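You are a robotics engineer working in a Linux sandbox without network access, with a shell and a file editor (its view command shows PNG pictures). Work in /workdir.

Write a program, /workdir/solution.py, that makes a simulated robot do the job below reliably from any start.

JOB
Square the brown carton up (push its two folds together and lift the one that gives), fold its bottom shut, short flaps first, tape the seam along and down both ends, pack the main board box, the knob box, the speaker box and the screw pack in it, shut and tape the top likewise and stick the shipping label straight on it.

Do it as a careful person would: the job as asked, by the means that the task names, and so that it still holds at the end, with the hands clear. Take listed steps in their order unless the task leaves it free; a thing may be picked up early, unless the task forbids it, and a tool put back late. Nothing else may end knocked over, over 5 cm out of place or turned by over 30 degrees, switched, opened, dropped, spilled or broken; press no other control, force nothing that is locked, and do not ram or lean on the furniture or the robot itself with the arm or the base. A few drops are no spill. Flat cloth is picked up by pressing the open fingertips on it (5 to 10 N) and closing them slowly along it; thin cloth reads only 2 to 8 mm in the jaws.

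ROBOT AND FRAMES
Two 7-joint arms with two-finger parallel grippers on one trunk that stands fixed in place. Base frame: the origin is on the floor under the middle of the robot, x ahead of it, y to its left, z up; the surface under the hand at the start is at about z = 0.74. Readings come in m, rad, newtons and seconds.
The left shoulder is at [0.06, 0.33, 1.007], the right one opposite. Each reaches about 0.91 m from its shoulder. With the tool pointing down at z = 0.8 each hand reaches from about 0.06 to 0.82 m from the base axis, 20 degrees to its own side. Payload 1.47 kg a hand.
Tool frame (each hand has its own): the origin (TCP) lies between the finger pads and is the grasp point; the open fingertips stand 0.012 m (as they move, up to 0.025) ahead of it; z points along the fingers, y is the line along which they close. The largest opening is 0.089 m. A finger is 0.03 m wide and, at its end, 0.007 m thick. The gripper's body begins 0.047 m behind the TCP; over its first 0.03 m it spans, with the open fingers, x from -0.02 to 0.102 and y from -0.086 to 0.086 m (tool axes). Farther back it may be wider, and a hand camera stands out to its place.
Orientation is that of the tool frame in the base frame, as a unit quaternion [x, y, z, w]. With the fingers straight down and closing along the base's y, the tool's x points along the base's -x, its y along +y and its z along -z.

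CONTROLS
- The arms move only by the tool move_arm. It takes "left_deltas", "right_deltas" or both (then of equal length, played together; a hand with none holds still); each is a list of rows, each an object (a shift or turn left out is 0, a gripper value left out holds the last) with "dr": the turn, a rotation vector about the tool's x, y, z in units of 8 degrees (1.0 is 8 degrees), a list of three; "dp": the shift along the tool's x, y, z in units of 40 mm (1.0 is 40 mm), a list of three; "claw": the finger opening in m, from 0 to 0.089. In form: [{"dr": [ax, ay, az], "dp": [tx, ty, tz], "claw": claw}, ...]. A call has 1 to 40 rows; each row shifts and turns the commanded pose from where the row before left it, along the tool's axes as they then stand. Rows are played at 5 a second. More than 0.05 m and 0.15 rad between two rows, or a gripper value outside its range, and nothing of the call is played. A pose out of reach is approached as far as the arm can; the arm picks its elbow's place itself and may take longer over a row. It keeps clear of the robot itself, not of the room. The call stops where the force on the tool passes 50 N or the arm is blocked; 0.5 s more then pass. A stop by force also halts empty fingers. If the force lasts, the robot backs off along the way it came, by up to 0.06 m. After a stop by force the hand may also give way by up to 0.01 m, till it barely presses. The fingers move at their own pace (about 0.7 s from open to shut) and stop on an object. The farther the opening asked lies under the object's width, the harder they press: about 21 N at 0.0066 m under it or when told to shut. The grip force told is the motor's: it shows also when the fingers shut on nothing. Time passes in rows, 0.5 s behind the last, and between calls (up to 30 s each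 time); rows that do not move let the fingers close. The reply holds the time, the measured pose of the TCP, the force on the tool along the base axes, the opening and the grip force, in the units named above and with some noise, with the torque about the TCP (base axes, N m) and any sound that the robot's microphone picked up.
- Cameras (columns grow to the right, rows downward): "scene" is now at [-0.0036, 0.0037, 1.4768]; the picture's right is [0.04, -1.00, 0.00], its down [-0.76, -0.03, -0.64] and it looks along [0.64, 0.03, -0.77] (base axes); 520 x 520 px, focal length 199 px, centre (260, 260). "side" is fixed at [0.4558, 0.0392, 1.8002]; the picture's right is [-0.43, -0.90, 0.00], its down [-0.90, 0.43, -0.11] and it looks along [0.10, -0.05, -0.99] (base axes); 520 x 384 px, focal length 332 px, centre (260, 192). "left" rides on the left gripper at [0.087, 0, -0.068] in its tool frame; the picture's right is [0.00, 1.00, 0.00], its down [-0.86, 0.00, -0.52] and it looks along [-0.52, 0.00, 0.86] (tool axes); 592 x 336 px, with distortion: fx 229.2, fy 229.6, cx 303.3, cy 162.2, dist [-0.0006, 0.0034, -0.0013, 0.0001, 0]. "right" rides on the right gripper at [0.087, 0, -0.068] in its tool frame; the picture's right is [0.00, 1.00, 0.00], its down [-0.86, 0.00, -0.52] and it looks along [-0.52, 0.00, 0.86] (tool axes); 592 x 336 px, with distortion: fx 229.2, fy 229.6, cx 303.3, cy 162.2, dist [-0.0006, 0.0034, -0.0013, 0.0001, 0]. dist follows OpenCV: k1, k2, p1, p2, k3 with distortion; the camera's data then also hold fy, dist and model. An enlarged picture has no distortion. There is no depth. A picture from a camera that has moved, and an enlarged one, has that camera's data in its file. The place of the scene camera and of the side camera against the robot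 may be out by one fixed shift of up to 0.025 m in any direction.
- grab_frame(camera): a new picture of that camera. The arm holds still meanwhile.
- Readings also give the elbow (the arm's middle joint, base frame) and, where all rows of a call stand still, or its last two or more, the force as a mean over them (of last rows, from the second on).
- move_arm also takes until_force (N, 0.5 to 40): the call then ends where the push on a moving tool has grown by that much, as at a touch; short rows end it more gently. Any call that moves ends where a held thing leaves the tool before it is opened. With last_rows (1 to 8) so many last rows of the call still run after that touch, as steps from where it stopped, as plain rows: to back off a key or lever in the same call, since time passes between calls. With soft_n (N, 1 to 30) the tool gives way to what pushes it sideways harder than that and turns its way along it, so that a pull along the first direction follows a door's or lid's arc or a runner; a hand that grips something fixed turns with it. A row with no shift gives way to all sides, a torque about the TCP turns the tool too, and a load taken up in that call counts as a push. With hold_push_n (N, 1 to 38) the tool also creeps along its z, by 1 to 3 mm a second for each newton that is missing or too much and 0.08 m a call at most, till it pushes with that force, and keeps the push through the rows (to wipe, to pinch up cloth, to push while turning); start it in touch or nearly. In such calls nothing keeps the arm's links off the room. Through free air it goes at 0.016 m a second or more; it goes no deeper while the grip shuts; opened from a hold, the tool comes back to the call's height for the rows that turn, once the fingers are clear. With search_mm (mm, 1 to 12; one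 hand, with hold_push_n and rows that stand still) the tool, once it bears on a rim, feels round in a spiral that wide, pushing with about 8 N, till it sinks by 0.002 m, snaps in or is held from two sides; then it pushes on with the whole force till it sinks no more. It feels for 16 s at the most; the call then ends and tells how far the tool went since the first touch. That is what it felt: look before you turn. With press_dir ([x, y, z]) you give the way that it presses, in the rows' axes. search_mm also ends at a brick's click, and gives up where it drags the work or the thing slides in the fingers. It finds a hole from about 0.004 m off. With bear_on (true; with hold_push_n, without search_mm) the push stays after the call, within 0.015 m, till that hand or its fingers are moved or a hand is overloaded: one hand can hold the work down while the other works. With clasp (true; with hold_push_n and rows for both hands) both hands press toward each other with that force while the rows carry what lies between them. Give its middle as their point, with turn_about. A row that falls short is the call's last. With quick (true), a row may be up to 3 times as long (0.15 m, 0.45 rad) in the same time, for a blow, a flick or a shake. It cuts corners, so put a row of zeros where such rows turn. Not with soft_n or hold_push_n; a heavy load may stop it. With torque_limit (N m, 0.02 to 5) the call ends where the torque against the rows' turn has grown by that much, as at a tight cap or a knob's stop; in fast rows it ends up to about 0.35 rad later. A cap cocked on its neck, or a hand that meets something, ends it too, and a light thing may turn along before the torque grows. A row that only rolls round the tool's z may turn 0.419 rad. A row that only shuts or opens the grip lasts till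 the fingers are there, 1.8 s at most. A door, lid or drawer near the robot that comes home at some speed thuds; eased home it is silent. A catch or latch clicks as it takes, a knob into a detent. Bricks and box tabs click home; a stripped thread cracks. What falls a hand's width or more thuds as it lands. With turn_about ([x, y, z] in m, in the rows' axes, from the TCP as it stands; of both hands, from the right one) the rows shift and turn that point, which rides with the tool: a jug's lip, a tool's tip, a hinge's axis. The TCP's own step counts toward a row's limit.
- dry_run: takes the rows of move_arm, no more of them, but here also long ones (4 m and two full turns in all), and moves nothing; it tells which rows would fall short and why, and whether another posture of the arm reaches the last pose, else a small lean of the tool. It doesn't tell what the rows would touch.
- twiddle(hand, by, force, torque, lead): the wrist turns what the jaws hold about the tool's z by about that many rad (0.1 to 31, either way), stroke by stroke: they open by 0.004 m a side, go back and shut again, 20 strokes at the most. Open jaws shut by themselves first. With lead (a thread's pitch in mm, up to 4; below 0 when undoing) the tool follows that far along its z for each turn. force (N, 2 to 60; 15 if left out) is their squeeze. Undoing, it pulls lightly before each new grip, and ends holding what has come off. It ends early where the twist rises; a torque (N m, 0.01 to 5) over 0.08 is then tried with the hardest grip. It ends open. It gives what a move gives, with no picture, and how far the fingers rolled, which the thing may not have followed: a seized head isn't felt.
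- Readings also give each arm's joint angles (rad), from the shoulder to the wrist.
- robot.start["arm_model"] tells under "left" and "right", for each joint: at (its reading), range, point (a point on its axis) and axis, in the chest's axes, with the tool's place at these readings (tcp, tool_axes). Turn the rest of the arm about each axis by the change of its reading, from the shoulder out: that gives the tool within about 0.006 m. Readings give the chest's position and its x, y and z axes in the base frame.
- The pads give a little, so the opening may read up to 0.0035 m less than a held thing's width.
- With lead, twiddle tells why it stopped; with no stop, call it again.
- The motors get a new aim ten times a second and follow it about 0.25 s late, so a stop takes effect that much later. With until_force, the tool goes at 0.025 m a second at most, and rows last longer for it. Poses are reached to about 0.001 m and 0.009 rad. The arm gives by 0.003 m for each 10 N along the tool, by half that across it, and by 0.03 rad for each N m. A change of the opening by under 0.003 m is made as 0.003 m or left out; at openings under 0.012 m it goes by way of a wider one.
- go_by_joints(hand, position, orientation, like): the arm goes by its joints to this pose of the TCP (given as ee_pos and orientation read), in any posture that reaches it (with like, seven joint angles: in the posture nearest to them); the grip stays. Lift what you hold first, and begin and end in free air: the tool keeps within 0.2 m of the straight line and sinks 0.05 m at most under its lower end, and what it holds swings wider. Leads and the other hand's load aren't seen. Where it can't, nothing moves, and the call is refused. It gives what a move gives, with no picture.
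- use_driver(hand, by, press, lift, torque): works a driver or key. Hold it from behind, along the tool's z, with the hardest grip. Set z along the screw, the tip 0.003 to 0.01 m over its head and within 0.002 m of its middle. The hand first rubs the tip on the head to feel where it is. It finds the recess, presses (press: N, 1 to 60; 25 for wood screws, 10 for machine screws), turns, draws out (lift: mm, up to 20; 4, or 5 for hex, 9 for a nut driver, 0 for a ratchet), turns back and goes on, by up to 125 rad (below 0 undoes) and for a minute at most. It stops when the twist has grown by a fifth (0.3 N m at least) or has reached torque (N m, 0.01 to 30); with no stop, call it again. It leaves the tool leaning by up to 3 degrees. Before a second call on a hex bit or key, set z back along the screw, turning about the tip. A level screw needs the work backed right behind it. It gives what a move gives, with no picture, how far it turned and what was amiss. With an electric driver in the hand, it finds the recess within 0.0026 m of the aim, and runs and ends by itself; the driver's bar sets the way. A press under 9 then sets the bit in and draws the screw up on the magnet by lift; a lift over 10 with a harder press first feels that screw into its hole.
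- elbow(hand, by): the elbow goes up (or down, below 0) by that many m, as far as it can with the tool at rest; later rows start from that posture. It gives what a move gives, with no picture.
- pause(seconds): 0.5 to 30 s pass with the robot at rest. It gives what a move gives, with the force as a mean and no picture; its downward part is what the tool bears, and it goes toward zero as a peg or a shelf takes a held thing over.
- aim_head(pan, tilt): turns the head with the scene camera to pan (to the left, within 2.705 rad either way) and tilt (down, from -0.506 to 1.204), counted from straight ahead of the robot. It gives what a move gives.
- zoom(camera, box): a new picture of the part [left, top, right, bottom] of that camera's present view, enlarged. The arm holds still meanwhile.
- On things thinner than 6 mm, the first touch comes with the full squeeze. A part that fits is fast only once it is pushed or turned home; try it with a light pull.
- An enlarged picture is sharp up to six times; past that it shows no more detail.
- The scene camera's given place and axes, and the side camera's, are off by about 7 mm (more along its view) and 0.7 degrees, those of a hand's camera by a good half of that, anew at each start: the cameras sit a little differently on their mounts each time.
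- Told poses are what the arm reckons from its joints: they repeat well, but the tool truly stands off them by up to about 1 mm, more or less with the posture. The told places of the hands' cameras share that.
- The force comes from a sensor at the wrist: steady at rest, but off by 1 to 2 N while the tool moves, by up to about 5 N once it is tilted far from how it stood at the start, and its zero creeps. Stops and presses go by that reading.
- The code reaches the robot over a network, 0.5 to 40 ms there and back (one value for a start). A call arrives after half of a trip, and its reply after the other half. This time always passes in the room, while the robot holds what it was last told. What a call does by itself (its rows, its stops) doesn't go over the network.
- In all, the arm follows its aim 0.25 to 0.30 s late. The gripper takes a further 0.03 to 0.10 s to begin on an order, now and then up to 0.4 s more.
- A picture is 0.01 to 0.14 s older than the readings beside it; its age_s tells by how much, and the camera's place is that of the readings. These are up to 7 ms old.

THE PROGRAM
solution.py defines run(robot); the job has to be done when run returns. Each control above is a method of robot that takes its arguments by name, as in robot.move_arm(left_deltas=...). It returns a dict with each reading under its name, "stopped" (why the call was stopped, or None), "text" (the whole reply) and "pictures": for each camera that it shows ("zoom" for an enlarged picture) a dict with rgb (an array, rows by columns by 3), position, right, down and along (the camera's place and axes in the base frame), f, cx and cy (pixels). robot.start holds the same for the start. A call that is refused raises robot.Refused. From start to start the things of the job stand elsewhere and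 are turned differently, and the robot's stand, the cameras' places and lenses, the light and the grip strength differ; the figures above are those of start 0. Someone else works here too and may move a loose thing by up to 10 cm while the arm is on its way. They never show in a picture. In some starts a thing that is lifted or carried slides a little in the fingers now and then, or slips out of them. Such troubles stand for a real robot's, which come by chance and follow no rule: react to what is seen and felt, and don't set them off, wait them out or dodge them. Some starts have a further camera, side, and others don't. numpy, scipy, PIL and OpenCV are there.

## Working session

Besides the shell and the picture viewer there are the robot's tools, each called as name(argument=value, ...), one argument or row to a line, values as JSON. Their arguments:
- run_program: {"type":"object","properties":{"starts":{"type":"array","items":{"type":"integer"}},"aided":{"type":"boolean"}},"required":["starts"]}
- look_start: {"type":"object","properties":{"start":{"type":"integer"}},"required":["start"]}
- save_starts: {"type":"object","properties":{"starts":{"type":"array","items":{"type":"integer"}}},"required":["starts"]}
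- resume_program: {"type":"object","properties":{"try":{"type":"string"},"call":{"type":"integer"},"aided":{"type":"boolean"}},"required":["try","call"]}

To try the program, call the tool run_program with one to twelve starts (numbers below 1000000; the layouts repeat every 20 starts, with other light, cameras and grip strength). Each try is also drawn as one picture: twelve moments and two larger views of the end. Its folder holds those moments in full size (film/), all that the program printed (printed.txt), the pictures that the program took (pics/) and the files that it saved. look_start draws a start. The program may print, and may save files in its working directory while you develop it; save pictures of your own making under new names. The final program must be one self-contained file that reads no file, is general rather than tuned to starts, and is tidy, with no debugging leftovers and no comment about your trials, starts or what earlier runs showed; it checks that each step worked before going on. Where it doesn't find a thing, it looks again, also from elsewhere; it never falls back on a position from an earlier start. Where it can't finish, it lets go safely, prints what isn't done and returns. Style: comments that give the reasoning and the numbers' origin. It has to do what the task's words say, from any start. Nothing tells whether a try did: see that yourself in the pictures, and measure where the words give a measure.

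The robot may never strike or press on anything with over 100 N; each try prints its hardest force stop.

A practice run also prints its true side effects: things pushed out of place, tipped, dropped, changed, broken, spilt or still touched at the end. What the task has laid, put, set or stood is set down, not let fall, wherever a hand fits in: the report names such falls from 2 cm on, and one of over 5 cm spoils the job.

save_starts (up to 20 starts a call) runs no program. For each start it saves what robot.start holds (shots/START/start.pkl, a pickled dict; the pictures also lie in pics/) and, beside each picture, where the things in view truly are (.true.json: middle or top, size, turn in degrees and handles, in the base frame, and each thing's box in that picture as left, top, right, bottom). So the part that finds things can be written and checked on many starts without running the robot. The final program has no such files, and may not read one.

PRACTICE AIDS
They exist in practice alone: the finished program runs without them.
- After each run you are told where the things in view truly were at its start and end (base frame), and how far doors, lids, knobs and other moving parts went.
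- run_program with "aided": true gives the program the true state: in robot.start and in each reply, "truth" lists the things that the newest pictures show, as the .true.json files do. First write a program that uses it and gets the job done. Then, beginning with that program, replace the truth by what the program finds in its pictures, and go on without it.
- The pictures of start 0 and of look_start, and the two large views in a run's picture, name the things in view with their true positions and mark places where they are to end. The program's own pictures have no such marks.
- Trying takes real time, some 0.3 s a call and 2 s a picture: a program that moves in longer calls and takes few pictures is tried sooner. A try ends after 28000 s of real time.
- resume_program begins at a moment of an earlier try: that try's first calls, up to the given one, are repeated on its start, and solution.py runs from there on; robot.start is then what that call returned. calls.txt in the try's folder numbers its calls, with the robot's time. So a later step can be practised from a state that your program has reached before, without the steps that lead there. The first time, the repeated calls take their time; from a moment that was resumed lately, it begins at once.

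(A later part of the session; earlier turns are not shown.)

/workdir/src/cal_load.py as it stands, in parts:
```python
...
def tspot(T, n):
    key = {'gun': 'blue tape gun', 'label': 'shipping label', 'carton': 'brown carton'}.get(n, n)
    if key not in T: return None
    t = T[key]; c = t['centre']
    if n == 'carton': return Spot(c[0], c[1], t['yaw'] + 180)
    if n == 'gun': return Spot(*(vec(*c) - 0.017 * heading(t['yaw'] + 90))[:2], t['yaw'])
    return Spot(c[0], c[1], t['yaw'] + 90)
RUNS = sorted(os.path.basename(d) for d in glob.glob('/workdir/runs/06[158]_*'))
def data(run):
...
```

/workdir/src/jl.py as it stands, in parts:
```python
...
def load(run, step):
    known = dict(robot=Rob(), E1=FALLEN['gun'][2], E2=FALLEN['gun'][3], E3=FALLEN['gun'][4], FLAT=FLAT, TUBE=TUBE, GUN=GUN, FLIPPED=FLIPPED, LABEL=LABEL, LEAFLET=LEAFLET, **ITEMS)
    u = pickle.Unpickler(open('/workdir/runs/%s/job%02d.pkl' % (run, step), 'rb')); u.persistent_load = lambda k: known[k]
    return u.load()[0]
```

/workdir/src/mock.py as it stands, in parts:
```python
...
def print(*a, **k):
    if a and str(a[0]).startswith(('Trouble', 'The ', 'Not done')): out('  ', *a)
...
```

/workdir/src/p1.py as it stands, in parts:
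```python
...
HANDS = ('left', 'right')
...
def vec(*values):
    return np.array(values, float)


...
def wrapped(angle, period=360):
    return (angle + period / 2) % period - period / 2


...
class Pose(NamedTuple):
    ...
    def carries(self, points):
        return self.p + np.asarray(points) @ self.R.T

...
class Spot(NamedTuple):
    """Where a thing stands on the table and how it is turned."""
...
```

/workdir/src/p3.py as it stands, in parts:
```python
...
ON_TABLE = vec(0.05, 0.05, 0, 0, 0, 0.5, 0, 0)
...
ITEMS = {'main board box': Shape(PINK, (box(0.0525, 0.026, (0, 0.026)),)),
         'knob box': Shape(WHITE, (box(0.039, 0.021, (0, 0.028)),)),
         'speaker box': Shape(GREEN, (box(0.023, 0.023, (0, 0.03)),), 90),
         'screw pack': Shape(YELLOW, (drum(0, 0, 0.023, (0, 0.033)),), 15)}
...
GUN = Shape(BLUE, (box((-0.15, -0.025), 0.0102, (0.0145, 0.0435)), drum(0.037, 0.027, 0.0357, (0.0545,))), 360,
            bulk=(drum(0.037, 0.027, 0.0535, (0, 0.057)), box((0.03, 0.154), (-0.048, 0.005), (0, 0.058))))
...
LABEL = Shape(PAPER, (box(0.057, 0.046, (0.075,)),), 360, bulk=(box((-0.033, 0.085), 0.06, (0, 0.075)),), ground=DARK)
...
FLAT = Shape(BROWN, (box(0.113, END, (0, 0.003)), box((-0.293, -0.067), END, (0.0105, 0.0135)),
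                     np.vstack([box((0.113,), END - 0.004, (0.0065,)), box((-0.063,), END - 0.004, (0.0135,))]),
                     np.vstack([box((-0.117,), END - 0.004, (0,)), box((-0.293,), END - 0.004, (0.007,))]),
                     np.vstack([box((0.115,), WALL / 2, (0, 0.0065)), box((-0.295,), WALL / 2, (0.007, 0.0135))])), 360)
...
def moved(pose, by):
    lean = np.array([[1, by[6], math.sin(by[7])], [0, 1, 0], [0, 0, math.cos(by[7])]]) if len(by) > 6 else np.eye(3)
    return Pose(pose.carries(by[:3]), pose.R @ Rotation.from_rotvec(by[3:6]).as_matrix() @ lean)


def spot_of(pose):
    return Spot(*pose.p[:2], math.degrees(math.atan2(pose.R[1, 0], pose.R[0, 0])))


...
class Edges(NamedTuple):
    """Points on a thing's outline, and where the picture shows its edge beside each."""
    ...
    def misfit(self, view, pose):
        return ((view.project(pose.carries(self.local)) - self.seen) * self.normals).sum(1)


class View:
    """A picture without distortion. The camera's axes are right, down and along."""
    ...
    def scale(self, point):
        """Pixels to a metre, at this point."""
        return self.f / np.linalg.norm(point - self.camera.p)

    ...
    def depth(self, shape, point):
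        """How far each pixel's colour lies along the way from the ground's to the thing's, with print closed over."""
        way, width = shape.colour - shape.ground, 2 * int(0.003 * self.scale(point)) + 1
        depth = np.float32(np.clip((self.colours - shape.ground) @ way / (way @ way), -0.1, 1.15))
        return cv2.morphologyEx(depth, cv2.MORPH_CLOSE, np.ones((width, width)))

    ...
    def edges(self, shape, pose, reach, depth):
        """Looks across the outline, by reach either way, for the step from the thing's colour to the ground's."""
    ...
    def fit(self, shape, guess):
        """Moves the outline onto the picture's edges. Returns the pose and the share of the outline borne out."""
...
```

```bash
cd /workdir/src; cat p1.py p2.py
```

```text
"""Squares a flat carton up, shuts and tapes its bottom, packs it, shuts and tapes its top and labels it.

The things are found by fitting their outlines to the pictures, after the cameras have been calibrated on the flat
carton. The arms' postures are planned on their kinematic model. What is finer than the cameras see is done by feel.

Lengths are in m, angles in degrees (joints in rad), forces in N. Places are in the base frame. The robot's numbers are
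from its description. Sizes and colours are the things' own, and the hands' poses at a thing follow from those sizes.
"""
import math
import re
from collections import Counter
from contextlib import suppress
from itertools import islice, product
from typing import NamedTuple

import cv2
import numpy as np
from scipy.optimize import least_squares
from scipy.spatial.transform import Rotation

X, Y, Z = np.eye(3)
TABLE = 0.74
HANDS = ('left', 'right')
SIDE = {'left': 1, 'right': -1}


class Stuck(Exception):
    """A step did not work."""


def expect(condition, trouble):
    if not condition:
        raise Stuck(trouble)


# ---------------------------------------------------------------- geometry

def vec(*values):
    return np.array(values, float)


def unit(v):
    return v / np.linalg.norm(v)


def cs(angle):
    return math.cos(math.radians(angle)), math.sin(math.radians(angle))


def rot(axis, angle):
    return Rotation.from_rotvec(unit(axis) * math.radians(angle)).as_matrix()


def heading(yaw):
    return vec(*cs(yaw), 0)


def wrapped(angle, period=360):
    return (angle + period / 2) % period - period / 2


def frame(z, x):
    """Tool axes with the fingers along z and the camera's side as near to x as can be."""
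    z = unit(z)
    x = unit(x - z * (z @ x))
    return np.column_stack([x, np.cross(z, x), z])


def leaning(side, angle, x):
    """Tool axes that point down, with the wrist leant over toward side."""
    c, s = cs(angle)
    return frame(-Z * c - side * s, x)


def block(xs, ys, zs):
    return np.array([(x, y, z) for x in xs for y in ys for z in zs], float)


class Pose(NamedTuple):
    p: np.ndarray
    R: np.ndarray

    def shifted(self, by):
        return Pose(self.p + by, self.R)

    def raised(self, dz):
        return self.shifted(Z * dz)

    def carries(self, points):
        return self.p + np.asarray(points) @ self.R.T

    def backed(self, by):
        return self.shifted(-by * self.R[:, 2])

    def then(self, local):
        return Pose(self.carries(local.p), self.R @ local.R)

    def inverse(self):
        return Pose(-self.p @ self.R, self.R.T)


def placing(local, point, R):
    """The pose with axes R that brings the tool's point local to point."""
    return Pose(point - R @ vec(*local), R)


def rows_between(a, b, step, turn):
    angle = np.linalg.norm(Rotation.from_matrix(a.R.T @ b.R).as_rotvec())
    return max(1, math.ceil(np.linalg.norm(b.p - a.p) / step), math.ceil(angle / turn))


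def line(a, b, n):
    turn = Rotation.from_matrix(a.R.T @ b.R).as_rotvec()
    return [Pose(a.p + (b.p - a.p) * t, a.R @ Rotation.from_rotvec(turn * t).as_matrix())
            for t in np.arange(1, n + 1) / n]


def subdivided(poses):
    return poses[:1] + [p for a, b in zip(poses, poses[1:]) for p in line(a, b, rows_between(a, b, 0.04, 0.15))]


class Spot(NamedTuple):
    """Where a thing stands on the table and how it is turned."""
    x: float
    y: float
    yaw: float

    @property
    def pose(self):
        return Pose(vec(self.x, self.y, TABLE), rot(Z, self.yaw))

    def gap(self, other):
        return math.dist(self[:2], other[:2])

    def toward(self, other, share):
        return Spot(*(a + (b - a) * share for a, b in zip(self, other)))

    def matches(self, other, distance, angle, period=360):
        return self.gap(other) < distance and abs(wrapped(self.yaw - other.yaw, period)) < angle


class Solid(NamedTuple):
    """A box on the table that the arms keep clear of. It may slope toward its x."""
    spot: Spot
    size: tuple
    slope: float = 0

    def distance(self, points):
        p, R = self.spot.pose
        x, y, z = np.moveaxis((points - p) @ R, -1, 0)
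        over = np.stack([abs(x - self.slope * z) - self.size[0] / 2, abs(y) - self.size[1] / 2, z - self.size[2]], -1)
        return np.linalg.norm(np.maximum(over, 0), axis=-1) + np.minimum(over.max(-1), 0)


def clearance(points, solids):
    """How far each point is from the nearest of the solids and the table."""
    return np.min([points[..., 2] - TABLE] + [s.distance(points) for s in solids], 0)


def gap(outline, poses, solids):
    """How near an outline comes to the solids on its way through the poses."""
    points = np.vstack([pose.carries(outline) for pose in subdivided(list(poses))])
    return min([s.distance(points).min() for s in solids], default=1)


# ---------------------------------------------------------------- arms

def fingertip(opening):
    """How far the fingertips stand ahead of the TCP; they swing forward as they close."""
    return float(np.interp(opening, (0, 0.03, 0.06, 0.089), (0.0243, 0.025, 0.021, 0.012)))


TIP = fingertip(0)


def hand_outline(opening):
    """Points on the outside of a hand, in its tool frame: fingers, knuckles, body, plug and camera."""
    tip, finger, knuckle = fingertip(opening), opening / 2 + 0.007, 0.05 + 0.4 * opening
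    return np.vstack([*[block((-0.015, -0.005, 0.005, 0.015), (-finger - more, finger + more), (tip - back,))
                        for back, more in ((0, 0), (0.015, 0.004), (0.03, 0.007))],
                      block((-0.018, 0.018), (-knuckle, knuckle), (tip - 0.045, tip - 0.07)),
                      block((-0.036, 0, 0.036), (-0.05, 0, 0.05), (-0.045, -0.1, -0.15)),
                      block((-0.058,), (-0.02, 0.02), (-0.075, -0.115)),
                      block((0.07, 0.098), (-0.013, 0.013), (-0.0615,)),
                      block((0.111,), (-0.013, 0.013), (-0.083,))])


# The room that the points along an arm should have, from the upper arm to the wrist: the links' radius and a margin.
BERTH = vec(*[0.1] * 8, 0.085, 0.05)


class Arm:
    """The kinematics of one arm. Every method works on a batch of postures."""

    def __init__(self, model, chest):
        self.at = np.array(model['at'])
        self.low, self.high = np.array(model['range']).T
        self.points = chest.carries(model['point'])
        self.axes = np.array([chest.R @ unit(vec(*a)) for a in model['axis']])
        self.tcp = chest.carries(model['tcp'])
        self.tool = chest.R @ Rotation.from_matrix(np.array(model['tool_axes']).T).as_matrix()
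        self.crossers = [np.cross(np.eye(3), a) for a in self.axes]
        self.side = np.sign(self.points[0, 1])

    def forward(self, q):
        R, t = np.tile(np.eye(3), (len(q), 1, 1)), np.zeros((len(q), 3))
        points, axes = np.empty((len(q), 7, 3)), np.empty((len(q), 7, 3))
        for i, turn in enumerate((q - self.at).T[..., None, None]):
            points[:, i], axes[:, i] = R @ self.points[i] + t, R @ self.axes[i]
            K = self.crossers[i]
            R = R @ (np.eye(3) + np.sin(turn) * K + (1 - np.cos(turn)) * (K @ K))
            t = points[:, i] - R @ self.points[i]
        return R @ self.tcp + t, R @ self.tool, points, axes

    def step(self, q, pose, damping=1e-5):
        """One least-motion step toward pose; a radian counts as 0.3 m."""
        p, R, points, axes = self.forward(q)
        error = np.hstack([pose.p - p, 0.3 * Rotation.from_matrix(pose.R @ R.transpose(0, 2, 1)).as_rotvec()])
        Jt = np.concatenate([np.cross(axes, p[:, None] - points), 0.3 * axes], 2)
        JJt = Jt.transpose(0, 2, 1) @ Jt
        dq = (Jt @ np.linalg.solve(JJt + damping * np.eye(6), error[..., None]))[..., 0]
        q = q + dq * np.minimum(1, 0.4 / (abs(dq).max(1, keepdims=True) + 1e-9))
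        return q, np.linalg.norm(error, axis=1), JJt

    def pull(self, point, radius):
        """The level shift that brings a point within radius of the shoulder."""
        way = (point - self.points[1]) * (1, 1, 0)
        return -unit(way) * max(np.linalg.norm(way) - radius, 0)

    def postures(self, pose, count=200):
        """Postures with the elbow up that reach pose, from seeds spread over the joints' middle ranges."""
        spread = np.random.default_rng(0).uniform(-1, 1, (count, 7))
        q = vec(0, 0, 0, 1.7, 0, 1.0, 0) + spread * vec(1.3, 1.0, 1.3, 0.7, 1.8, 1.5, 2.8)
        for _ in range(30):
            q, error, _ = self.step(q, pose, 1e-4)
            q = np.clip(q, self.low, self.high)
        return q[error < 0.002]

    def links(self, q):
        """Points along the links' axes, from the upper arm to the gripper's body."""
        p, R, points, _ = self.forward(q)
        knots = np.stack([points[:, i] for i in (0, 2, 3, 4, 6)] + [p - 0.1 * R[:, :, 2]], 1)
        shares = ((0, .35), (0, .7), (1, 0), (2, 0), (2, .2), (2, .4), (2, .6), (2, .8), (3, 0), (3, .5), (4, 0), (4, 1))
        return np.stack([knots[:, i] * (1 - t) + knots[:, i + 1] * t for i, t in shares], 1)

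    def strain(self, q, path, solids, other):
        """Tracks path as the controller does and scores the worst moment: under 1 is easy, over 4 will fail."""
        worst = np.zeros(len(q))
        for pose in path:
            for _ in range(3):
                q, error, JJt = self.step(q, pose)
            links = self.links(q)
            agility = np.sqrt(np.maximum(np.linalg.eigvalsh(JJt)[:, 0], 0))
            shortfalls = (
                (10, 0.35 - np.minimum(q - self.low, self.high - q).min(1)),                  # joint limits
                (40, 0.06 - agility),                                                         # singular postures
                (300, error - 0.002),                                                         # reach
                (30, 0.2 - np.linalg.norm(links[..., :2], axis=2).min(1)),                    # the trunk
                (30, 0.98 - links[:, 2:5, 2].min(1)),                                         # a hanging elbow
                (60, (BERTH - clearance(links[:, :-2], solids)).max(1)),                      # the room
                (30, 0.2 - np.linalg.norm(links[:, :, None] - other, axis=3).min((1, 2))),    # the other arm
                (1.5, 1.3 - links[:, 3, 2]), (2, 0.33 - links[:, 3, 1] * self.side))          # elbow high and outside
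            worst = np.maximum(worst, sum(weight * np.maximum(lack, 0) for weight, lack in shortfalls))
        return worst


# Here the hands hide nothing on the table from the head, and every joint is near its middle.
PARK = {'left': Pose(vec(0.36, 0.48, 1.1), frame(-Z, X)), 'right': Pose(vec(0.36, -0.48, 1.1), frame(-Z, X))}


class Hold(NamedTuple):
    """What a hand holds. The grasp is the tool's pose in the thing's frame."""
    name: str
    grasp: Pose
    width: float
    corners: np.ndarray
    park: Pose = None    # where the hand waits with it, if not in the usual place


class Bot:
    """Moves the hands by poses in the base frame."""

    def __init__(self, robot):
        self.robot, self.last = robot, robot.start
        chest = Pose(vec(*self.last['chest position']), np.array(self.last['chest axes'], float).T)
        self.arms = {h: Arm(self.last['arm_model'][h], chest) for h in HANDS}
        self.solids = {}    # for each thing, the boxes that it fills
        self.held = {}      # by hand
        self.lost = {}      # for a thing that has slipped out, its pose at that moment
        self.heard = ''
        # Rows are relative to the commanded pose, which a pressing hand is not at, so it is kept here.
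        self.aim = {h: self.pose(h) for h in HANDS}

    def pose(self, hand):
        return Pose(vec(*self.last[hand + '_ee_pos']), Rotation.from_quat(self.last[hand + '_orientation']).as_matrix())

    def force(self, hand):
        return vec(*self.last.get(hand + '_mean force', self.last[hand + '_contact_force']))

    def opening(self, hand):
        return self.last[hand + '_gripper_width']

    def joints(self, hand):
        return np.array([self.last[hand + '_joint angles']], float)

    def sync(self, *hands):
        for hand in hands:
            self.aim[hand] = self.pose(hand)

    def call(self, control, **arguments):
        reply = getattr(self.robot, control)(**arguments)
        self.heard += ' '.join(re.findall(r'heard:.*', reply['text']))
        if 'left_ee_pos' in reply:
            self.last = reply
        for hand, hold in list(self.held.items()):    # the pads give 3.5 mm, so jaws that are far narrower are empty
            if self.opening(hand) < max(hold.width - 0.006, hold.width / 3):
                self.lost[self.held.pop(hand).name] = self.pose(hand).then(hold.grasp.inverse())
                raise Stuck('the %s slipped out of the fingers' % hold.name)
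        return reply

    def play(self, paths, claw=None, **options):
        """Plays up to 40 poses a hand in one call, as rows in units of 40 mm and 8 degrees.
        Returns why it ended early, or None."""
        deltas = {}
        for hand, path in paths.items():
            opening = claw.get(hand) if isinstance(claw, dict) else claw
            deltas[hand + '_deltas'] = [
                {'dp': (a.R.T @ (b.p - a.p) / 0.04).tolist(),
                 'dr': (Rotation.from_matrix(a.R.T @ b.R).as_rotvec() / math.radians(8)).tolist(),
                 **({} if opening is None else {'claw': float(opening)})}
                for a, b in zip([self.aim[hand]] + path, path)]
            self.aim[hand] = path[-1]
        reply = self.call('move_arm', **deltas, **options)
        why = reply['stopped'] or next((t for t in reply['text'].split('\n') if 'out of reach' in t), None)
        if why or 'hold_push_n' in options:
            self.sync(*paths)
        return why

    def rows(self, goals, step, turn):
        """Fills in the way from the present aims through the goals, in step for both hands."""
        paths = {h: [self.aim[h]] for h in goals}
        for poses in zip(*goals.values()):
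            n = max(rows_between(paths[h][-1], pose, step, turn) for h, pose in zip(goals, poses))
            for hand, pose in zip(goals, poses):
                paths[hand] += line(paths[hand][-1], pose, n)
        return {h: path[1:] for h, path in paths.items()}

    def move(self, step=0.045, turn=0.14, rest=0, claw=None, **goals):
        """Moves left, right or both through a pose or a list of poses; rest adds still rows.
        A row takes 0.2 s, so step sets the speed. The defaults are just under what a row may do."""
        paths = self.rows({h: [g] if isinstance(g, Pose) else g for h, g in goals.items()}, step, turn)
        paths = {h: path + path[-1:] * rest for h, path in paths.items()}
        stops = 0
        while any(paths.values()):
            why = self.play({h: path[:40] for h, path in paths.items()}, claw)
            if not why:
                paths = {h: path[40:] for h, path in paths.items()}
                continue
            # Fingers that come off a thing they only pressed on end the call as a lost load does; the move goes on.
            stops += 1
            if 'left the tool' not in why or stops > 3:
                raise Stuck('a move ended early: ' + why)
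            row = re.search(r'row (\d+)', self.last['text'])
            paths = self.rows({h: path[int(row.group(1)) - 1 if row else 0:] for h, path in paths.items()}, 0.045, 0.14)

    def grip(self, hand, opening):
        self.play({hand: [self.aim[hand]] * 3}, opening)
        return self.opening(hand)

    def touch(self, hand, goal, force):
        """Moves slowly toward goal; tells whether something stopped the hand."""
        path = self.rows({hand: [goal]}, 0.004, 0.05)[hand]
        return any(self.play({hand: path[i:i + 40]}, until_force=force) for i in range(0, len(path), 40))

    def press(self, hand, force, slide=0 * X):
        """Presses straight down, slides along if told to, and keeps pressing while the other hand works."""
        start = self.aim[hand]
        self.play({hand: [start] * 8 + line(start, start.shifted(slide), int(np.linalg.norm(slide) / 0.005))},
                  hold_push_n=force, bear_on=True, press_dir=(start.R.T @ -Z).tolist())

    def leave(self, **shifts):
        """Backs off from what the hands touch; once they are free, they are where they are aimed."""
        self.move(**{h: self.aim[h].shifted(by) for h, by in shifts.items()}, step=0.03)
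        self.sync(*shifts)

    def give_way(self, hand, by):
        """Backs off as far as the arm reaches."""
        with suppress(Stuck):
            self.leave(**{hand: by})
        self.sync(hand)

    def obstacles(self, *but):
        return [solid for name, solids in self.solids.items() if name not in but for solid in solids]

    def outline(self, hand):
        hold, own = self.held.get(hand), hand_outline(self.opening(hand))
        return np.vstack([own, hold.grasp.inverse().carries(hold.corners)]) if hold else own

    def other_arm(self, hand):
        other = HANDS[hand == 'left']
        return self.arms[other].links(self.joints(other))[0]

    def strain(self, hand, postures, path):
        return self.arms[hand].strain(postures, path, self.obstacles(), self.other_arm(hand))

    def is_clear(self, hand, poses):
        """Whether the hand passes everything by 2 cm, or at least by as much as at the way's ends."""
        other = HANDS[hand == 'left']
        points = np.array([pose.carries(self.outline(hand)) for pose in poses])
        theirs = self.pose(other).carries(self.outline(other))
        gaps = np.min([clearance(points, self.obstacles()).min(1),
                       np.linalg.norm(points[:, :, None] - theirs, axis=3).min((1, 2)) - 0.02,
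                       np.linalg.norm(points[:, :, None] - self.other_arm(hand), axis=3).min((1, 2)) - 0.06], 0)
        return gaps.min() > min(0.02, gaps[0] - 0.003, gaps[-1] - 0.003)

    def plan(self, hand, path):
        """The postures at the start of path, best first, with their strains."""
        starts = self.arms[hand].postures(path[0])
        if not len(starts):
            return starts, np.array([np.inf])
        strains = self.strain(hand, starts, subdivided(path))
        order = np.argsort(strains + 0.08 * abs(starts - self.joints(hand)).max(1))
        return starts[order], strains[order]

    def can_swing(self, hand, q):
        """Whether the even turn of all joints to posture q is clear. If it takes the tool 0.2 m off the straight line
        or 0.05 m under it, go_by_joints takes a way of its own, which is safe only on the spot where the hand parks."""
        arm, now = self.arms[hand], self.joints(hand)
        swing = now + (q - now) * np.linspace(0, 1, 25)[:, None]
        (p, R, _, _), links = arm.forward(swing), arm.links(swing)
        stray = np.linalg.norm(p[:, None] - np.linspace(p[0], p[-1], 25), axis=2).min(1).max()
        even = stray < 0.19 and p[:, 2].min() > p[[0, -1], 2].min() - 0.045
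        return ((even or abs(p[[0, -1]] - PARK[hand].p).max() < 0.02) and self.is_clear(hand, list(map(Pose, p, R)))
                and (clearance(links[:, :-2], self.obstacles()) > 0.75 * BERTH).all()
                and np.linalg.norm(links[:, :, None] - self.other_arm(hand), axis=3).min() > 0.14)

    def routes(self, hand, path, most, slack=0.3):
        """Ways to the start of path that leave the arm fit for the rest: None for straight, or a posture to swing to."""
        starts, strains = self.plan(hand, path)
        if strains[0] > most:
            return
        straight = subdivided([self.pose(hand), path[0]])
        strain = self.strain(hand, self.joints(hand), straight[1:] + subdivided(path))[0]
        if strain < np.clip(strains[0] + slack, 2.2 * (hand in self.held), 4) and self.is_clear(hand, straight):
            yield None
        distinct = {tuple(q // 0.15): q for q in starts[strains < strains[0] + slack + 0.3]}
        yield from islice((q for q in distinct.values() if self.can_swing(hand, q)), 8)

    def leads(self, hand, goal):
        """The poses by way of which a hand may come to goal: none, one above it, or its parking place."""
        leads = ([], [goal.raised(0.1)], [Pose(PARK[hand].p, goal.R), goal.raised(0.05)])
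        return (lead for lead in leads if self.is_clear(hand, subdivided(lead + [goal])))

    def is_easy(self, hand, path, most=2):
        """Whether the hand can get to the start of path from where it is, and follow it."""
        return self.plan(hand, path)[1].min() < most and any(
            True for lead in self.leads(hand, path[0]) for _ in self.routes(hand, lead + path, most))

    def transit(self, hand, path, most=3, slack=0.3):
        for q in self.routes(hand, path, most, slack):
            if q is None:
                self.move(**{hand: path[0]}, rest=1)
                self.sync(hand)    # a small error in the turn that the rows start from adds up over a long way
                return True
            with suppress(self.robot.Refused):
                reply = self.call('go_by_joints', hand=hand, position=path[0].p.tolist(), like=q.tolist(),
                                  orientation=Rotation.from_matrix(path[0].R).as_quat().tolist())
                self.sync(hand)
                if reply['stopped'] and 'left the tool' not in reply['stopped']:
                    raise Stuck('the %s arm was stopped: %s' % (hand, reply['stopped']))
                return True
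        return False

    def reach(self, hand, *path):
        """Brings a free hand to the first pose, in a posture from which it can follow the others.
        Where there is no direct way, it leaves and arrives higher up, or goes by its parking place."""
        self.sync(hand)
        now, goal, home, least = self.pose(hand), path[0], PARK[hand], self.plan(hand, list(path))[1][0]
        expect(least < np.inf, 'the %s hand does not reach that far' % hand)
        for via in (now, now.raised(0.1), Pose(home.p, now.R), home):
            for lead in self.leads(hand, goal) if via is now or self.transit(hand, [via]) else ():
                if self.transit(hand, [*lead, *path], max(least + 0.5, 2)):
                    if lead:
                        self.move(**{hand: lead[1:] + [goal]}, rest=1)
                        self.sync(hand)
                    return
        expect(self.transit(hand, list(path), 4, slack=1.5), 'the %s hand finds no clear way' % hand)

    def park(self, *hands):
        for hand in hands:
            goal = hand in self.held and self.held[hand].park or PARK[hand]
            if rows_between(self.pose(hand), goal, 0.01, 0.05) > 1:
                self.reach(hand, goal)
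```

```bash
cd /workdir/src; cat jl.py; cat > cal_eval.py <<'EOF'
exec(open('cal_load.py').read())
import sys
np.set_printoptions(precision=1, suppress=True, linewidth=200)
def prep(run):
    job, views, guess, looks = data(run)
    sights = []
    for cam, view, T in views:
        view.camera = view.told if cam != 'scene' else moved(view.told, job.scene.mounts['scene'] * (1,1,1,0,0,0))
        pose = view.fit(FLAT._replace(give=vec(0.01, 0.01, 0.02, 0.02, 0.02, 0.02, 0, 0)), view.fit(FLAT, guess.pose)[0])[0]
        e = view.edges(FLAT, pose, 0.003, view.depth(FLAT, pose.p))
        sights.append((cam, tuple(view.told), view.f, view.centre, tuple(e)))
    # edges of the other things in the head's survey looks, with their true spots
    things = []
    for name, (cam, view, T) in looks.items():
        shape = {'label': LABEL, 'gun': GUN}.get(name) or ITEMS[name]
        t = tspot(T, name)
        if t is None: continue
        view.camera = moved(view.told, job.scene.mounts['scene'])
        best = max((view.fit(shape, Spot(t.x, t.y, t.yaw + d).pose) for d in (0, 90, 180, 270)), key=lambda f: f[1])
        if best[1] < 0.6: continue
        e = view.edges(shape, best[0], 0.003, view.depth(shape, best[0].p))
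        things.append((name, tuple(view.told), view.f, view.centre, tuple(e), tuple(t), tuple(best[0])))
    return dict(sights=sights, things=things, guess=tuple(guess), truth=tuple(tspot(views[-1][2], 'carton')), mounts=job.scene.mounts)
D = {}
for run in RUNS:
    try: D[run] = prep(run)
    except Exception as e: print(run, repr(e))
pickle.dump(D, open('/workdir/dev/cal.pkl', 'wb'))
print(len(D), [len(d['things']) for d in D.values()])
EOF
time OMP_NUM_THREADS=1 python3 cal_eval.py
```

```text
# jl.py: load a pickled job offline:  from jl import *; job = load('048_start0', 9)
import sys, types, pickle, builtins
_g = globals()
for _f in 'p1 p2 p3 p4 p5 p6'.split(): exec(compile(open('/workdir/src/%s.py' % _f).read(), _f + '.py', 'exec'), _g)
np.set_printoptions(precision=3, suppress=True, linewidth=200)
sys.modules['sol'] = sys.modules[__name__]
class Rob:
    class Refused(Exception): pass
def load(run, step):
    known = dict(robot=Rob(), E1=FALLEN['gun'][2], E2=FALLEN['gun'][3], E3=FALLEN['gun'][4], FLAT=FLAT, TUBE=TUBE, GUN=GUN, FLIPPED=FLIPPED, LABEL=LABEL, LEAFLET=LEAFLET, **ITEMS)
    u = pickle.Unpickler(open('/workdir/runs/%s/job%02d.pkl' % (run, step), 'rb')); u.persistent_load = lambda k: known[k]
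    return u.load()[0]
36 [6, 5, 6, 6, 6, 6, 6, 6, 5, 6, 5, 6, 5, 5, 6, 6, 6, 6, 6, 5, 6, 5, 6, 6, 5, 6, 5, 6, 5, 6, 6, 6, 6, 5, 6, 6]
real	1m41.606s
user	1m38.837s
sys	0m2.436s
```

```bash
cd /workdir/src; cat > cal_try.py <<'EOF'
exec(open('jl.py').read())
np.set_printoptions(precision=1, suppress=True, linewidth=200)
D = pickle.load(open('/workdir/dev/cal.pkl', 'rb'))
def mkview(told, f, c):
    v = View.__new__(View); v.told = v.camera = Pose(*told); v.f, v.centre = f, c; return v
def cal(d, slacks=(0.01, 0.002), sp=(0.02, 0.01, 0.003, 0.005), robust=None, per=None):
    cameras = ('scene',) + HANDS
    spread = np.concatenate([[sp[0]] * 3, [sp[1]] * 3] + [[sp[2]] * 3, [sp[3]] * 3] * 2 + [ON_TABLE])
    S = [(cam, mkview(t, f, c), Edges(*e)) for cam, t, f, c, e in d['sights']]
    guess = Spot(*d['guess']).pose
    def place(t):
        mounts = dict(zip(cameras, (t * spread)[:18].reshape(3, 6)))
        for camera, view, _ in S: view.camera = moved(view.told, mounts[camera])
        return mounts, moved(guess, (t * spread)[18:])
    def misfits(t):
        pose = place(t)[1]
        return np.concatenate([e.misfit(v, pose)[e.sharp] / v.scale(pose.p) for _, v, e in S])
    t = np.zeros(len(spread))
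    for slack in slacks:
        if robust:
            def res(t):
                m = misfits(t)
                return np.append(m / slack / (1 + (m / robust) ** 2) ** 0.25, t)
            t = least_squares(res, t).x
        else:
            t = least_squares(lambda t: np.append(misfits(t) / slack, t), t, loss='soft_l1').x
    return (*place(t), np.median(abs(misfits(t))), len(misfits(t)))
def thing_errors(d, mounts):
    out = {}
    for name, told, f, c, e, t, p0 in d['things']:
        v = mkview(told, f, c); v.camera = moved(v.told, mounts['scene']); e = Edges(*e); p0 = Pose(*p0)
        by = least_squares(lambda b: np.append(e.misfit(v, moved(p0, b * ON_TABLE)) * e.sharp, b * 0.1), np.zeros(8), loss='soft_l1').x
        s = spot_of(moved(p0, by * ON_TABLE)); out[name] = vec(s.x - t[0], s.y - t[1])
    return out
def evaluate(label, verbose=False, **kw):
    C, I, G, L, M, Yw = [], [], [], [], [], []
    for run, d in D.items():
        mounts, pose, mis, n = cal(d, **kw); s, t = spot_of(pose), Spot(*d['truth'])
        tc = t.pose.carries((0, 0, 0))
        E = thing_errors(d, mounts)
        C.append(vec(s.x - t.x, s.y - t.y)); Yw.append(wrapped(s.yaw - t.yaw, 180)); M.append(mis)
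        it = [np.linalg.norm(v) for k, v in E.items() if k in ITEMS]; I.append(max(it))
        if 'gun' in E: G.append(np.linalg.norm(E['gun']))
        if 'label' in E: L.append(np.linalg.norm(E['label']))
        if verbose: print(run, n, C[-1] * 1000, round(Yw[-1], 2), round(I[-1] * 1000, 1), mounts['scene'] * 1000, mounts['left'] * 1000, round(mis * 1000, 2))
    C = np.array(C); f = lambda a: '%.1f/%.1f' % (np.sqrt(np.mean(np.square(a))) * 1000, np.max(np.abs(a)) * 1000)
    print('%-28s carton sd %s mean %s yaw %.2f/%.2f  items %s gun %s label %s misfit %.2f' % (label, C.std(0) * 1000, C.mean(0) * 1000, np.std(Yw), np.max(np.abs(Yw)), f(I), f(G), f(L), max(M) * 1000), flush=True)
if __name__ == '__main__':
    evaluate('now', True)
    for s in (0.005, 0.01, 0.02):
        evaluate('slack %g' % s, slacks=(s,), robust=0.001)
EOF
time OMP_NUM_THREADS=1 python3 cal_try.py
```

```text
061_start15 1305 [ 2.5 -1.2] -0.51 7.4 [-2.5 16.5 -0.4  7.1  3.7  9.3] [ 2.7 -1.2 -4.3  4.1  0.5  3.6] 0.15
061_start21 1320 [1.6 0.3] 0.02 3.3 [-16.5  19.2   7.6   4.8  -1.5  13.5] [ 0.4 -3.3 -4.3 -2.9 -8.8  5.6] 0.17
061_start22 1268 [-1.5  1.4] 0.19 6.9 [16.3 18.6 10.   3.  -9.  -5.1] [ -3.8   3.7   1.3  -3.1   2.6 -12.4] 0.11
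061_start25 1327 [2.1 1.2] -0.76 5.5 [ 0.7 20.9 14.6 10.2  3.4 10.6] [ 1.8  0.5  1.8  7.8 -4.6  2.4] 0.21
061_start26 1201 [ 1.2 -0.3] -0.5 5.3 [-6.8  7.6 12.  20.9 13.8  5.3] [-2.3  1.7  3.4  1.5 -8.7 12.7] 0.2
061_start3 1304 [ 1.  -0.6] -0.09 4.9 [-2.  -2.6 19.1  4.5 -1.4 -5.8] [ 0.2 -0.8 -0.9 -4.9 -0.9 13.7] 0.19
061_start30 1287 [-0.   0.1] 0.3 2.8 [14.3 -2.3 18.9 14.7  5.1 -0.1] [ 0.3 -1.8  1.4  5.   4.8 -3.6] 0.27
061_start31 1261 [0.5 0.1] -0.61 4.7 [-11.2  10.2   9.2  10.6   3.8  10.8] [ 0.3 -2.   6.9 -7.2 -3.9 12.6] 0.28
061_start36 1213 [-0.4 -0.2] -0.51 2.7 [ 3.2  9.5 17.3 -1.2 -7.3  5.9] [-2.2  0.4 -6.1 -6.4 -0.9  1.1] 0.32
061_start38 1189 [1.2 0.8] -0.44 4.1 [ 6.6  8.9  4.3 13.   0.4  6.8] [-1.6  3.7  1.8  0.1  2.3  6.2] 0.13
061_start7 1250 [0.2 0.6] -0.03 2.1 [  3.8  22.2  -1.1   4.9  -2.5 -15.2] [-4.6 -0.5 -6.3 -6.1 -0.2 -9. ] 0.11
061_start9 1218 [1.3 0.2] -0.52 9.4 [-18.2   3.3  14.5   5.5   3.2   8.6] [-1.3  0.3 -1.2 -0.9 -5.6 11.4] 0.23
065_start40 1228 [ 1.5 -1.1] -1.16 8.1 [-4.4  5.6 12.2  2.4 -2.1 25.8] [ 2.4  2.1  2.9 -0.4  1.8 19.4] 0.21
065_start41 1331 [-0.4  1.9] 0.54 5.5 [11.2 18.3  7.  11.8  1.1 -5.1] [-3.3 -2.1  5.9 -1.3  0.2 -7.7] 0.26
065_start43 1309 [0.5 0.5] -0.05 5.0 [-10.7  17.2   1.2  12.1   8.6  12.4] [-3.3 -0.4  3.4  3.9 -8.6  2.2] 0.15
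065_start46 1300 [ 0.2 -0.6] -0.41 3.1 [ 3.1 22.2  0.9  0.3 11.1 12.4] [-4.1  1.5 -3.4  1.9 -2.9  5.2] 0.15
065_start49 1235 [0.8 0.4] -0.08 6.5 [-12.5   6.7  -5.3  -5.3   3.3  -0.5] [ 0.9  1.4  1.4 -6.7  5.  -3.2] 0.15
065_start51 1260 [1.  1.7] 0.07 5.2 [  3.9   9.5 -10.3   4.5  -0.7   2.9] [-2.5  0.1  1.9 -1.7 -6.3  5. ] 0.13
065_start53 1302 [-0.1 -0.2] -0.06 1.7 [ 3.9  8.9 21.7 15.9 -4.  -3.6] [-1.  -1.  -0.7 -0.7  2.9  8. ] 0.36
065_start54 1212 [ 0.9 -0.2] -0.41 5.4 [-4.9  9.9 21.2  0.8  4.7 12.5] [-0.7  0.5 -4.4  1.5  1.6  3.2] 0.14
065_start55 1335 [-0.6  0.4] 0.03 2.1 [ 3.6  2.9  0.9  8.2 -9.1 -3.9] [ 1.  -3.3 -1.3 -2.6  5.   1.5] 0.18
065_start56 1160 [0.8 0.5] -0.7 3.9 [ 12.    5.1  12.4  18.6  -9.1 -17.5] [ 1.2  2.2 10.7 -5.7 -6.6  3.8] 0.12
065_start57 1206 [2.3 0. ] -0.06 3.7 [-2.2 23.6  2.9 12.4 -4.3 -3.9] [-2.  -1.1  4.7 -6.4 -6.3  4.8] 0.08
065_start58 1309 [0.9 0.8] 0.06 2.2 [ 7.6 30.2  0.3  1.9 -0.1  1.8] [ 2.3  3.   2.4  3.8 -2.4 -2.9] 0.17
068_start60 1207 [0.6 0.7] -0.32 4.3 [  8.9  11.4   6.6  13.1 -17.8  -6.1] [ 3.1 -2.9 -6.7  0.2  6.7  0.9] 0.16
068_start62 1266 [-0.6  1.3] -0.18 4.4 [10.4  9.1  2.5 10.1 -6.2 -4.8] [-1.6 -5.2 -3.5 -3.4 -4.5 -6.7] 0.16
068_start64 1319 [ 1.1 -0. ] -0.33 2.7 [-12.2   6.2  10.1  -0.3  -1.6   2.5] [ 2.2  3.1 -1.3 -5.1 -1.5 -2.9] 0.16
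068_start65 1323 [0.4 0.1] -0.58 2.5 [ 1.   6.  13.9 -3.2 -4.  17.2] [-0.5 -1.4  0.8 -0.7 -1.1  1.5] 0.14
068_start67 1225 [-1.4 -1.5] -0.1 3.0 [14.3 13.9 -4.4  7.  -4.7 12. ] [ 0.2  1.5 -0.9 -1.2 -4.8  3. ] 0.34
068_start68 1279 [ 1.8 -1.8] -0.36 5.1 [-5.6  7.8 22.9 12.4 14.6  0.9] [ 0.4 -4.9  5.3  0.8  0.4  8.8] 0.15
068_start70 1307 [-0.2  0.1] 0.43 3.4 [ 8.5  8.7  1.9  2.1 -5.2 -3.8] [-1.1  4.9 -4.  -6.2  0.1 -5.2] 0.21
068_start72 1252 [-0.5  0.2] -0.39 3.9 [ 1.4  0.  14.5 -5.8 -7.   9.1] [-2.3 -3.8  1.7  1.3  1.3  5.2] 0.23
068_start73 1308 [3.8 1.3] -1.39 14.4 [-1.4 18.3  8.9  7.  15.2 17.8] [ 1.2 -1.8 -2.3 -0.2 -7.6 12.4] 0.4
068_start74 1256 [0.2 0.8] 0.11 4.3 [10.6  3.8  3.8 -3.8 -9.3 -2.7] [  4.   -3.2   7.    9.2   3.9 -10.9] 0.32
068_start75 1346 [-1.9 -0.2] 1.76 13.1 [ 28.7  17.5  -4.9   2.9  -9.4 -26.6] [ -6.5   0.8   9.8  -1.2  12.2 -28. ] 0.17
068_start78 1285 [0.5 0.6] -0.08 2.0 [-0.9 21.9 -6.4  6.5 -3.3  3.5] [ 5.2 -1.  -5.9  5.7 -1.6  5.8] 0.13
now                          carton sd [1.2 0.8] mean [0.6 0.2] yaw 0.51/1.76  items 5.6/14.4 gun 4.0/12.5 label 4.2/10.9 misfit 0.40
slack 0.005                  carton sd [0.9 0.8] mean [0.5 0.2] yaw 0.29/0.64  items 4.3/8.1 gun 2.0/3.0 label 3.0/5.4 misfit 0.52
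slack 0.01                   carton sd [0.7 0.9] mean [0.4 0.2] yaw 0.26/0.59  items 4.7/10.5 gun 2.0/3.3 label 3.2/6.3 misfit 0.74
slack 0.02                   carton sd [0.8 1.1] mean [0.5 0.1] yaw 0.29/0.76  items 6.0/14.7 gun 3.3/6.4 label 4.2/9.2 misfit 1.73
real	0m41.148s
user	0m40.715s
sys	0m0.420s
```

```bash
cd /workdir/src; cat > cal_try2.py <<'EOF'
__name__ = 'x'
import sys, types; sys.modules['x'] = sys.modules['__main__']
exec(open('cal_try.py').read())
for s in (0.003, 0.004, 0.005, 0.007):
    for r in (0.0003, 0.001):
        evaluate('slack %g rob %g' % (s, r), slacks=(s,), robust=r)
evaluate('plain 0.005', slacks=(0.005,))
evaluate('plain 0.007', slacks=(0.007,))
evaluate('plain 0.01,0.005', slacks=(0.01, 0.005,))
for sp in ((0.015, 0.008, 0.003, 0.004), (0.02, 0.007, 0.003, 0.004), (0.015, 0.012, 0.004, 0.006), (0.015, 0.01, 0.003, 0.005)):
    evaluate(str(sp), slacks=(0.005,), robust=0.001, sp=sp)
EOF
time OMP_NUM_THREADS=1 python3 cal_try2.py
```

```text
slack 0.003 rob 0.0003       carton sd [0.9 0.9] mean [0.5 0.2] yaw 0.29/0.63  items 4.3/8.1 gun 2.0/3.2 label 3.0/5.4 misfit 0.38
slack 0.003 rob 0.001        carton sd [1.  0.8] mean [0.5 0.2] yaw 0.39/1.20  items 4.7/9.8 gun 2.9/8.0 label 3.5/7.6 misfit 0.44
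slack 0.004 rob 0.0003       carton sd [0.8 0.9] mean [0.4 0.2] yaw 0.26/0.57  items 4.4/8.1 gun 1.9/3.0 label 3.0/5.2 misfit 0.46
slack 0.004 rob 0.001        carton sd [0.9 0.8] mean [0.5 0.2] yaw 0.33/0.85  items 4.5/8.3 gun 2.3/5.1 label 3.2/5.6 misfit 0.48
slack 0.005 rob 0.0003       carton sd [0.7 0.9] mean [0.4 0.2] yaw 0.26/0.56  items 4.6/9.7 gun 2.0/3.1 label 3.1/5.7 misfit 0.52
slack 0.005 rob 0.001        carton sd [0.9 0.8] mean [0.5 0.2] yaw 0.29/0.64  items 4.3/8.1 gun 2.0/3.0 label 3.0/5.4 misfit 0.52
slack 0.007 rob 0.0003       carton sd [0.7 1. ] mean [0.5 0.1] yaw 0.28/0.70  items 5.2/12.4 gun 2.4/4.5 label 3.6/7.6 misfit 0.77
slack 0.007 rob 0.001        carton sd [0.8 0.9] mean [0.4 0.2] yaw 0.26/0.58  items 4.4/8.0 gun 1.8/2.9 label 2.9/5.1 misfit 0.65
plain 0.005                  carton sd [1.  0.8] mean [0.5 0.2] yaw 0.42/1.44  items 5.0/12.3 gun 3.1/9.9 label 3.7/8.9 misfit 0.52
plain 0.007                  carton sd [0.9 0.8] mean [0.5 0.2] yaw 0.36/1.14  items 4.6/10.5 gun 2.5/7.3 label 3.3/7.3 misfit 0.69
plain 0.01,0.005             carton sd [1.  0.8] mean [0.5 0.2] yaw 0.42/1.44  items 5.0/12.3 gun 3.1/9.9 label 3.7/8.9 misfit 0.52
(0.015, 0.008, 0.003, 0.004) carton sd [0.8 0.9] mean [0.4 0.2] yaw 0.27/0.61  items 4.4/7.8 gun 1.9/2.8 label 3.0/5.2 misfit 0.59
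(0.02, 0.007, 0.003, 0.004)  carton sd [0.8 0.9] mean [0.4 0.2] yaw 0.27/0.62  items 4.4/8.4 gun 1.9/2.9 label 2.9/5.2 misfit 0.58
(0.015, 0.012, 0.004, 0.006) carton sd [0.9 0.8] mean [0.5 0.2] yaw 0.32/0.78  items 4.6/8.8 gun 2.3/4.7 label 3.3/5.9 misfit 0.49
(0.015, 0.01, 0.003, 0.005)  carton sd [0.9 0.8] mean [0.5 0.2] yaw 0.29/0.64  items 4.5/8.4 gun 2.0/3.1 label 3.1/5.6 misfit 0.52
real	2m48.308s
user	2m47.252s
sys	0m1.032s
```

```bash
cd /workdir/src; grep -h "^look\|look [0-9]" ../runs/068_start60/log.txt | cut -c1-170 | awk 'NR%3==0' | head -30; cat devlog.py | head -80
```

```text
  look 8 carton scene [ 0.538 -0.151 99.026] 0.98 err -5.1 -7.2 -1.0 ([0.543, -0.144, 0.742], -80.0, 0) bbf=0.0 bw=178.0
  look 29 label scene [ 0.744  0.209 -3.403] 1.00 err 1.5 3.7 0.6 
  look 32 main board box scene [ 0.538  0.085 -8.362] 1.00 err 0.0 2.1 0.6 
  look 34 knob box scene [ 0.495  0.218 64.182] 1.00 err -0.2 2.8 0.2 
  look 38 screw pack scene [  0.81   -0.062 -24.127] 1.00 err 3.7 1.9 3.9 
  look 40 main board box scene [ 0.538  0.085 -8.349] 1.00 err -0.0 2.0 0.7 
  look 43 speaker box scene [  0.636   0.265 -51.121] 1.00 err 1.0 3.7 -0.1 
  look 50 screw pack right [  0.809  -0.066 -44.345] 0.81 err 2.8 -1.6 -1.3 
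  look 63 main board box scene [ 0.538  0.085 -8.341] 1.00 err -0.0 2.0 0.7 
  look 66 speaker box scene [  0.636   0.265 -51.106] 1.00 err 1.0 3.7 -0.1 
  look 69 gun scene [ 0.68  -0.517 31.711] 0.97  
  look 87 carton scene [ 0.566 -0.284 99.139] 0.93 err 2.3 -0.6 0.1 ([0.564, -0.283, 0.742], -81.0, 0) bbf=0.0 btf=0.0 bw=86.5 lbf=0.0 ltf=0.0 lw=93.5 rbf=-0.0 rtf=-0.0 r
  look 114 carton scene [ 0.496 -0.132 90.05 ] 0.99 err 1.7 0.9 0.1 ([0.403, -0.132, 0.875], -90.0, 89) bbf=0.0 bw=89.9 fbf=0.1 lbf=64.7 ltf=0.2 lw=90.1 rbf=66.7 rtf=0.1 
  look 143 carton scene [  0.531  -0.164 183.837] 0.99 err 0.9 0.2 -0.2 ([0.536, -0.256, 0.879], 4.0, 90) bbf=39.7 bw=91.4 fbf=0.1 ftf=-1.0 lbf=85.0 ltf=0.5 lw=88.6 rbf=8
  look 162 carton scene [  0.531  -0.167 183.889] 0.76 err 1.3 0.9 -0.1 ([0.537, -0.26, 0.879], 4.0, 90) bbf=90.3 btf=0.4 bw=91.5 fbf=90.3 ftf=1.3 lbf=90.0 ltf=0.5 lw=88.
  look 224 gun scene [ 0.681 -0.515 32.127] 0.97  
  look 246 carton scene [  0.53   -0.168 184.212] 0.85 err -4.1 0.3 0.2 ([0.54, -0.26, 0.79], -176.0, 90) ftf=1.0 rtf=0.4 rw=88.4
  look 262 main board box left [ 0.539  0.084 -8.299] 1.00 err 1.1 1.1 0.7 
  look 293 knob box left NONE 0.41  
  look 307 knob box left [ 0.522  0.278 66.414] 1.00 err 0.2 1.8 0.4 
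  look 334 speaker box scene [  0.636   0.265 -51.079] 1.00 err 1.1 3.7 -0.1 
  look 361 screw pack scene [0.579 0.202 2.633] 1.00 err 2.0 3.1 5.6 
  look 385 carton scene [ 0.496 -0.139 90.463] 0.98 err -0.5 1.3 0.5 ([0.404, -0.14, 0.79], 90.0, 90) btf=-0.2 bw=91.6 fbf=90.0 ftf=-0.2 ltf=0.4 lw=88.4 rbf=89.7 rtf=0.4 
  look 422 carton scene [  0.526  -0.164 184.472] 0.85 err -4.2 -0.2 0.5 ([0.537, -0.256, 0.79], -176.0, 90) btf=41.0 bw=91.6 fbf=89.9 ftf=0.0 lbf=89.7 ltf=85.0 lw=88.4 r
  look 436 carton scene [  0.527  -0.168 184.329] 0.85 err -4.4 0.0 0.3 ([0.537, -0.26, 0.79], -176.0, 90) bbf=90.0 btf=53.1 bw=91.6 ftf=52.3 lbf=89.7 ltf=88.8 lw=88.4 rt
  look 493 carton scene [  0.529  -0.169 184.312] 0.86 err -2.3 0.8 0.3 ([0.538, -0.262, 0.79], -176.0, 90) btf=90.2 fbf=90.0 ftf=90.2 lbf=89.7 ltf=90.0 lw=88.4 rtf=90.0 
  look 508 label left [ 0.743  0.206 -3.618] 0.98 err 0.9 1.0 0.4 
  look 547 carton scene [  0.526  -0.169 184.342] 0.86 err -4.3 1.2 0.3 ([0.537, -0.261, 0.79], -176.0, 90) ftf=90.1 rtf=89.9 rw=88.4

# ---- dev only
import builtins, pickle, os, time, traceback
np.set_printoptions(precision=4, suppress=True, linewidth=220)
class _Log:
    f = None; n = 0; pics = 0; truth = {}; keep = False; last = None
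def print(*a, **k):
    if _Log.f is None: _Log.f = open('log.txt', 'w')
    builtins.print(*a, **k, file=_Log.f, flush=True)
def truth(r):
    return {t['name']: t for t in r.get('truth') or []}
def moved_by(pose):
    return (pose.p * 1000).round(1), Rotation.from_matrix(pose.R).as_rotvec(degrees=True).round(1)
def state(T):
    c = T.get('brown carton')
    s = ' '.join('%s=%s' % (''.join(w[0] for w in n.split()[2:]), t['now']) for n, t in sorted(T.items()) if 'now' in t)
    return '%s %s' % (c and (c['centre'], c['yaw'], c['tilt']), s)
_call = Bot.call
def call(self, control, **a):
    _Log.n += 1
    try:
        r = _call(self, control, **a)
    except self.robot.Refused as e:
        print('   REFUSED', _Log.n, control, str(e)[:200]); raise
    _Log.last = r
    if control not in ('zoom', 'grab_frame'):
        keep = ('_ee_pos', '_contact_force', '_mean force', '_torque', '_gripper_', '_joint angles')
        fr = '/'.join(f.name for f in traceback.extract_stack()[-6:-1] if f.name not in ('play', '<genexpr>', 'call'))
        with open('replies.txt', 'a') as f:
            f.write('%d t=%.1f %s %s %s\n' % (_Log.n, r['clock'], fr, {k: v for k, v in a.items() if 'deltas' not in k and k not in ('position', 'orientation', 'like', 'press_dir')}, r['stopped'] or ''))
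            for h in HANDS:
                if h + '_deltas' in a or a.get('hand') == h or control == 'pause':
                    f.write('    %s aim %s ' % (h, self.aim[h].p.round(4).tolist()) + ' '.join('%s=%s' % (k[1:6], r[h + k + ('width' if k == '_gripper_' else '')]) for k in keep if h + k + ('width' if k == '_gripper_' else '') in r) + ' g=%s\n' % r[h + '_gripper_force'])
            for l in r['text'].split('\n'):
                if l.startswith('heard'): f.write('    ' + l[:100] + '\n')
    if truth(r):
        _Log.truth = truth(r)
        for h, hold in self.held.items():
            key = {'gun': 'blue tape gun', 'label': 'shipping label'}.get(hold.name, hold.name); t = _Log.truth.get(key)
            if t:
                m = self.pose(h).then(hold.grasp.inverse()); c = m.inverse().carries(t['centre'])
                print('    held', _Log.n, hold.name, (c * 1000).round(1), 'tilt', t.get('tilt'), '%.0f' % math.degrees(math.acos(np.clip(m.R[2, 2], -1, 1))), 'yaw %.0f' % wrapped(t['yaw'] - spot_of(m).yaw, 90))
    extra = [l[:130] for l in r['text'].split('\n') if not l.startswith(('left_', 'right_', 'chest', 'head ', 'clock', 'stops so far', 'left joints', 'right joints')) and 'rip' not in l[:12] and 'as much as was asked' not in l]
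    if extra and control not in ('zoom', 'grab_frame'): print('   !! call', _Log.n, control, extra)
    if control == 'go_by_joints': print('   joints', _Log.n, a['hand'], np.round(a['like'], 1), 't=%.0f' % r['clock'])
    if control == 'zoom':
        _Log.pics += 1
        if _Log.keep:
            pic = r['pictures']['zoom']; d = {'truth': r.get('truth'), 'camera': a['camera'], 'pic': dict(pic)}; d['pic']['rgb'] = cv2.imencode('.png', pic['rgb'])[1]
            pickle.dump(d, open('v%03d.pkl' % _Log.n, 'wb'))
    return r
Bot.call = call
def tspot(T, n, shape):
    key = {'gun': 'blue tape gun', 'label': 'shipping label', 'carton': 'brown carton'}.get(n, n)
    if key not in T: return None
    t = T[key]; c = t['centre']
    if n == 'carton':
        if shape.size[2] > 0.05 and shape is not TUBE and 'brown carton inside' in T: c = T['brown carton inside']['top']
        return Spot(c[0], c[1], t['yaw'] + 180)
    if n == 'gun': return Spot(*(vec(*c) - 0.017 * heading(t['yaw'] + 90))[:2], t['yaw'])
    if n == 'leaflet': return Spot(*(vec(*c) - 0.0965 * heading(t['yaw'] + 90))[:2], t['yaw'] + 90)
    return Spot(c[0], c[1], t['yaw'] + 90)
_search = View.search
def search(self, *a, **k):
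    r = _search(self, *a, **k); _Log.share = r[1]; return r
View.search = search
_look = Scene.look
def look(self, name, shape, around, radius, camera='scene', *a, **k):
    pose = _look(self, name, shape, around, radius, camera, *a, **k)
    s = tspot(_Log.truth, name, shape); e = ''
    if s and pose is not None:
        d = pose.p - s.pose.p; e = 'err %.1f %.1f %.1f' % (d[0] * 1000, d[1] * 1000, wrapped(spot_of(pose).yaw - s.yaw, shape.period))
    print('  look', _Log.n, name, camera, 'NONE' if pose is None else np.round(self.spots[name], 3), '%.2f' % _Log.share, e, state(_Log.truth) if name == 'carton' else '')
    return pose
Scene.look = look
_stands = Scene.stands
def stands(self, name, *a):
    r = _stands(self, name, *a)
    if not r: print('  NOT STANDING', _Log.n, name)
    return r
```

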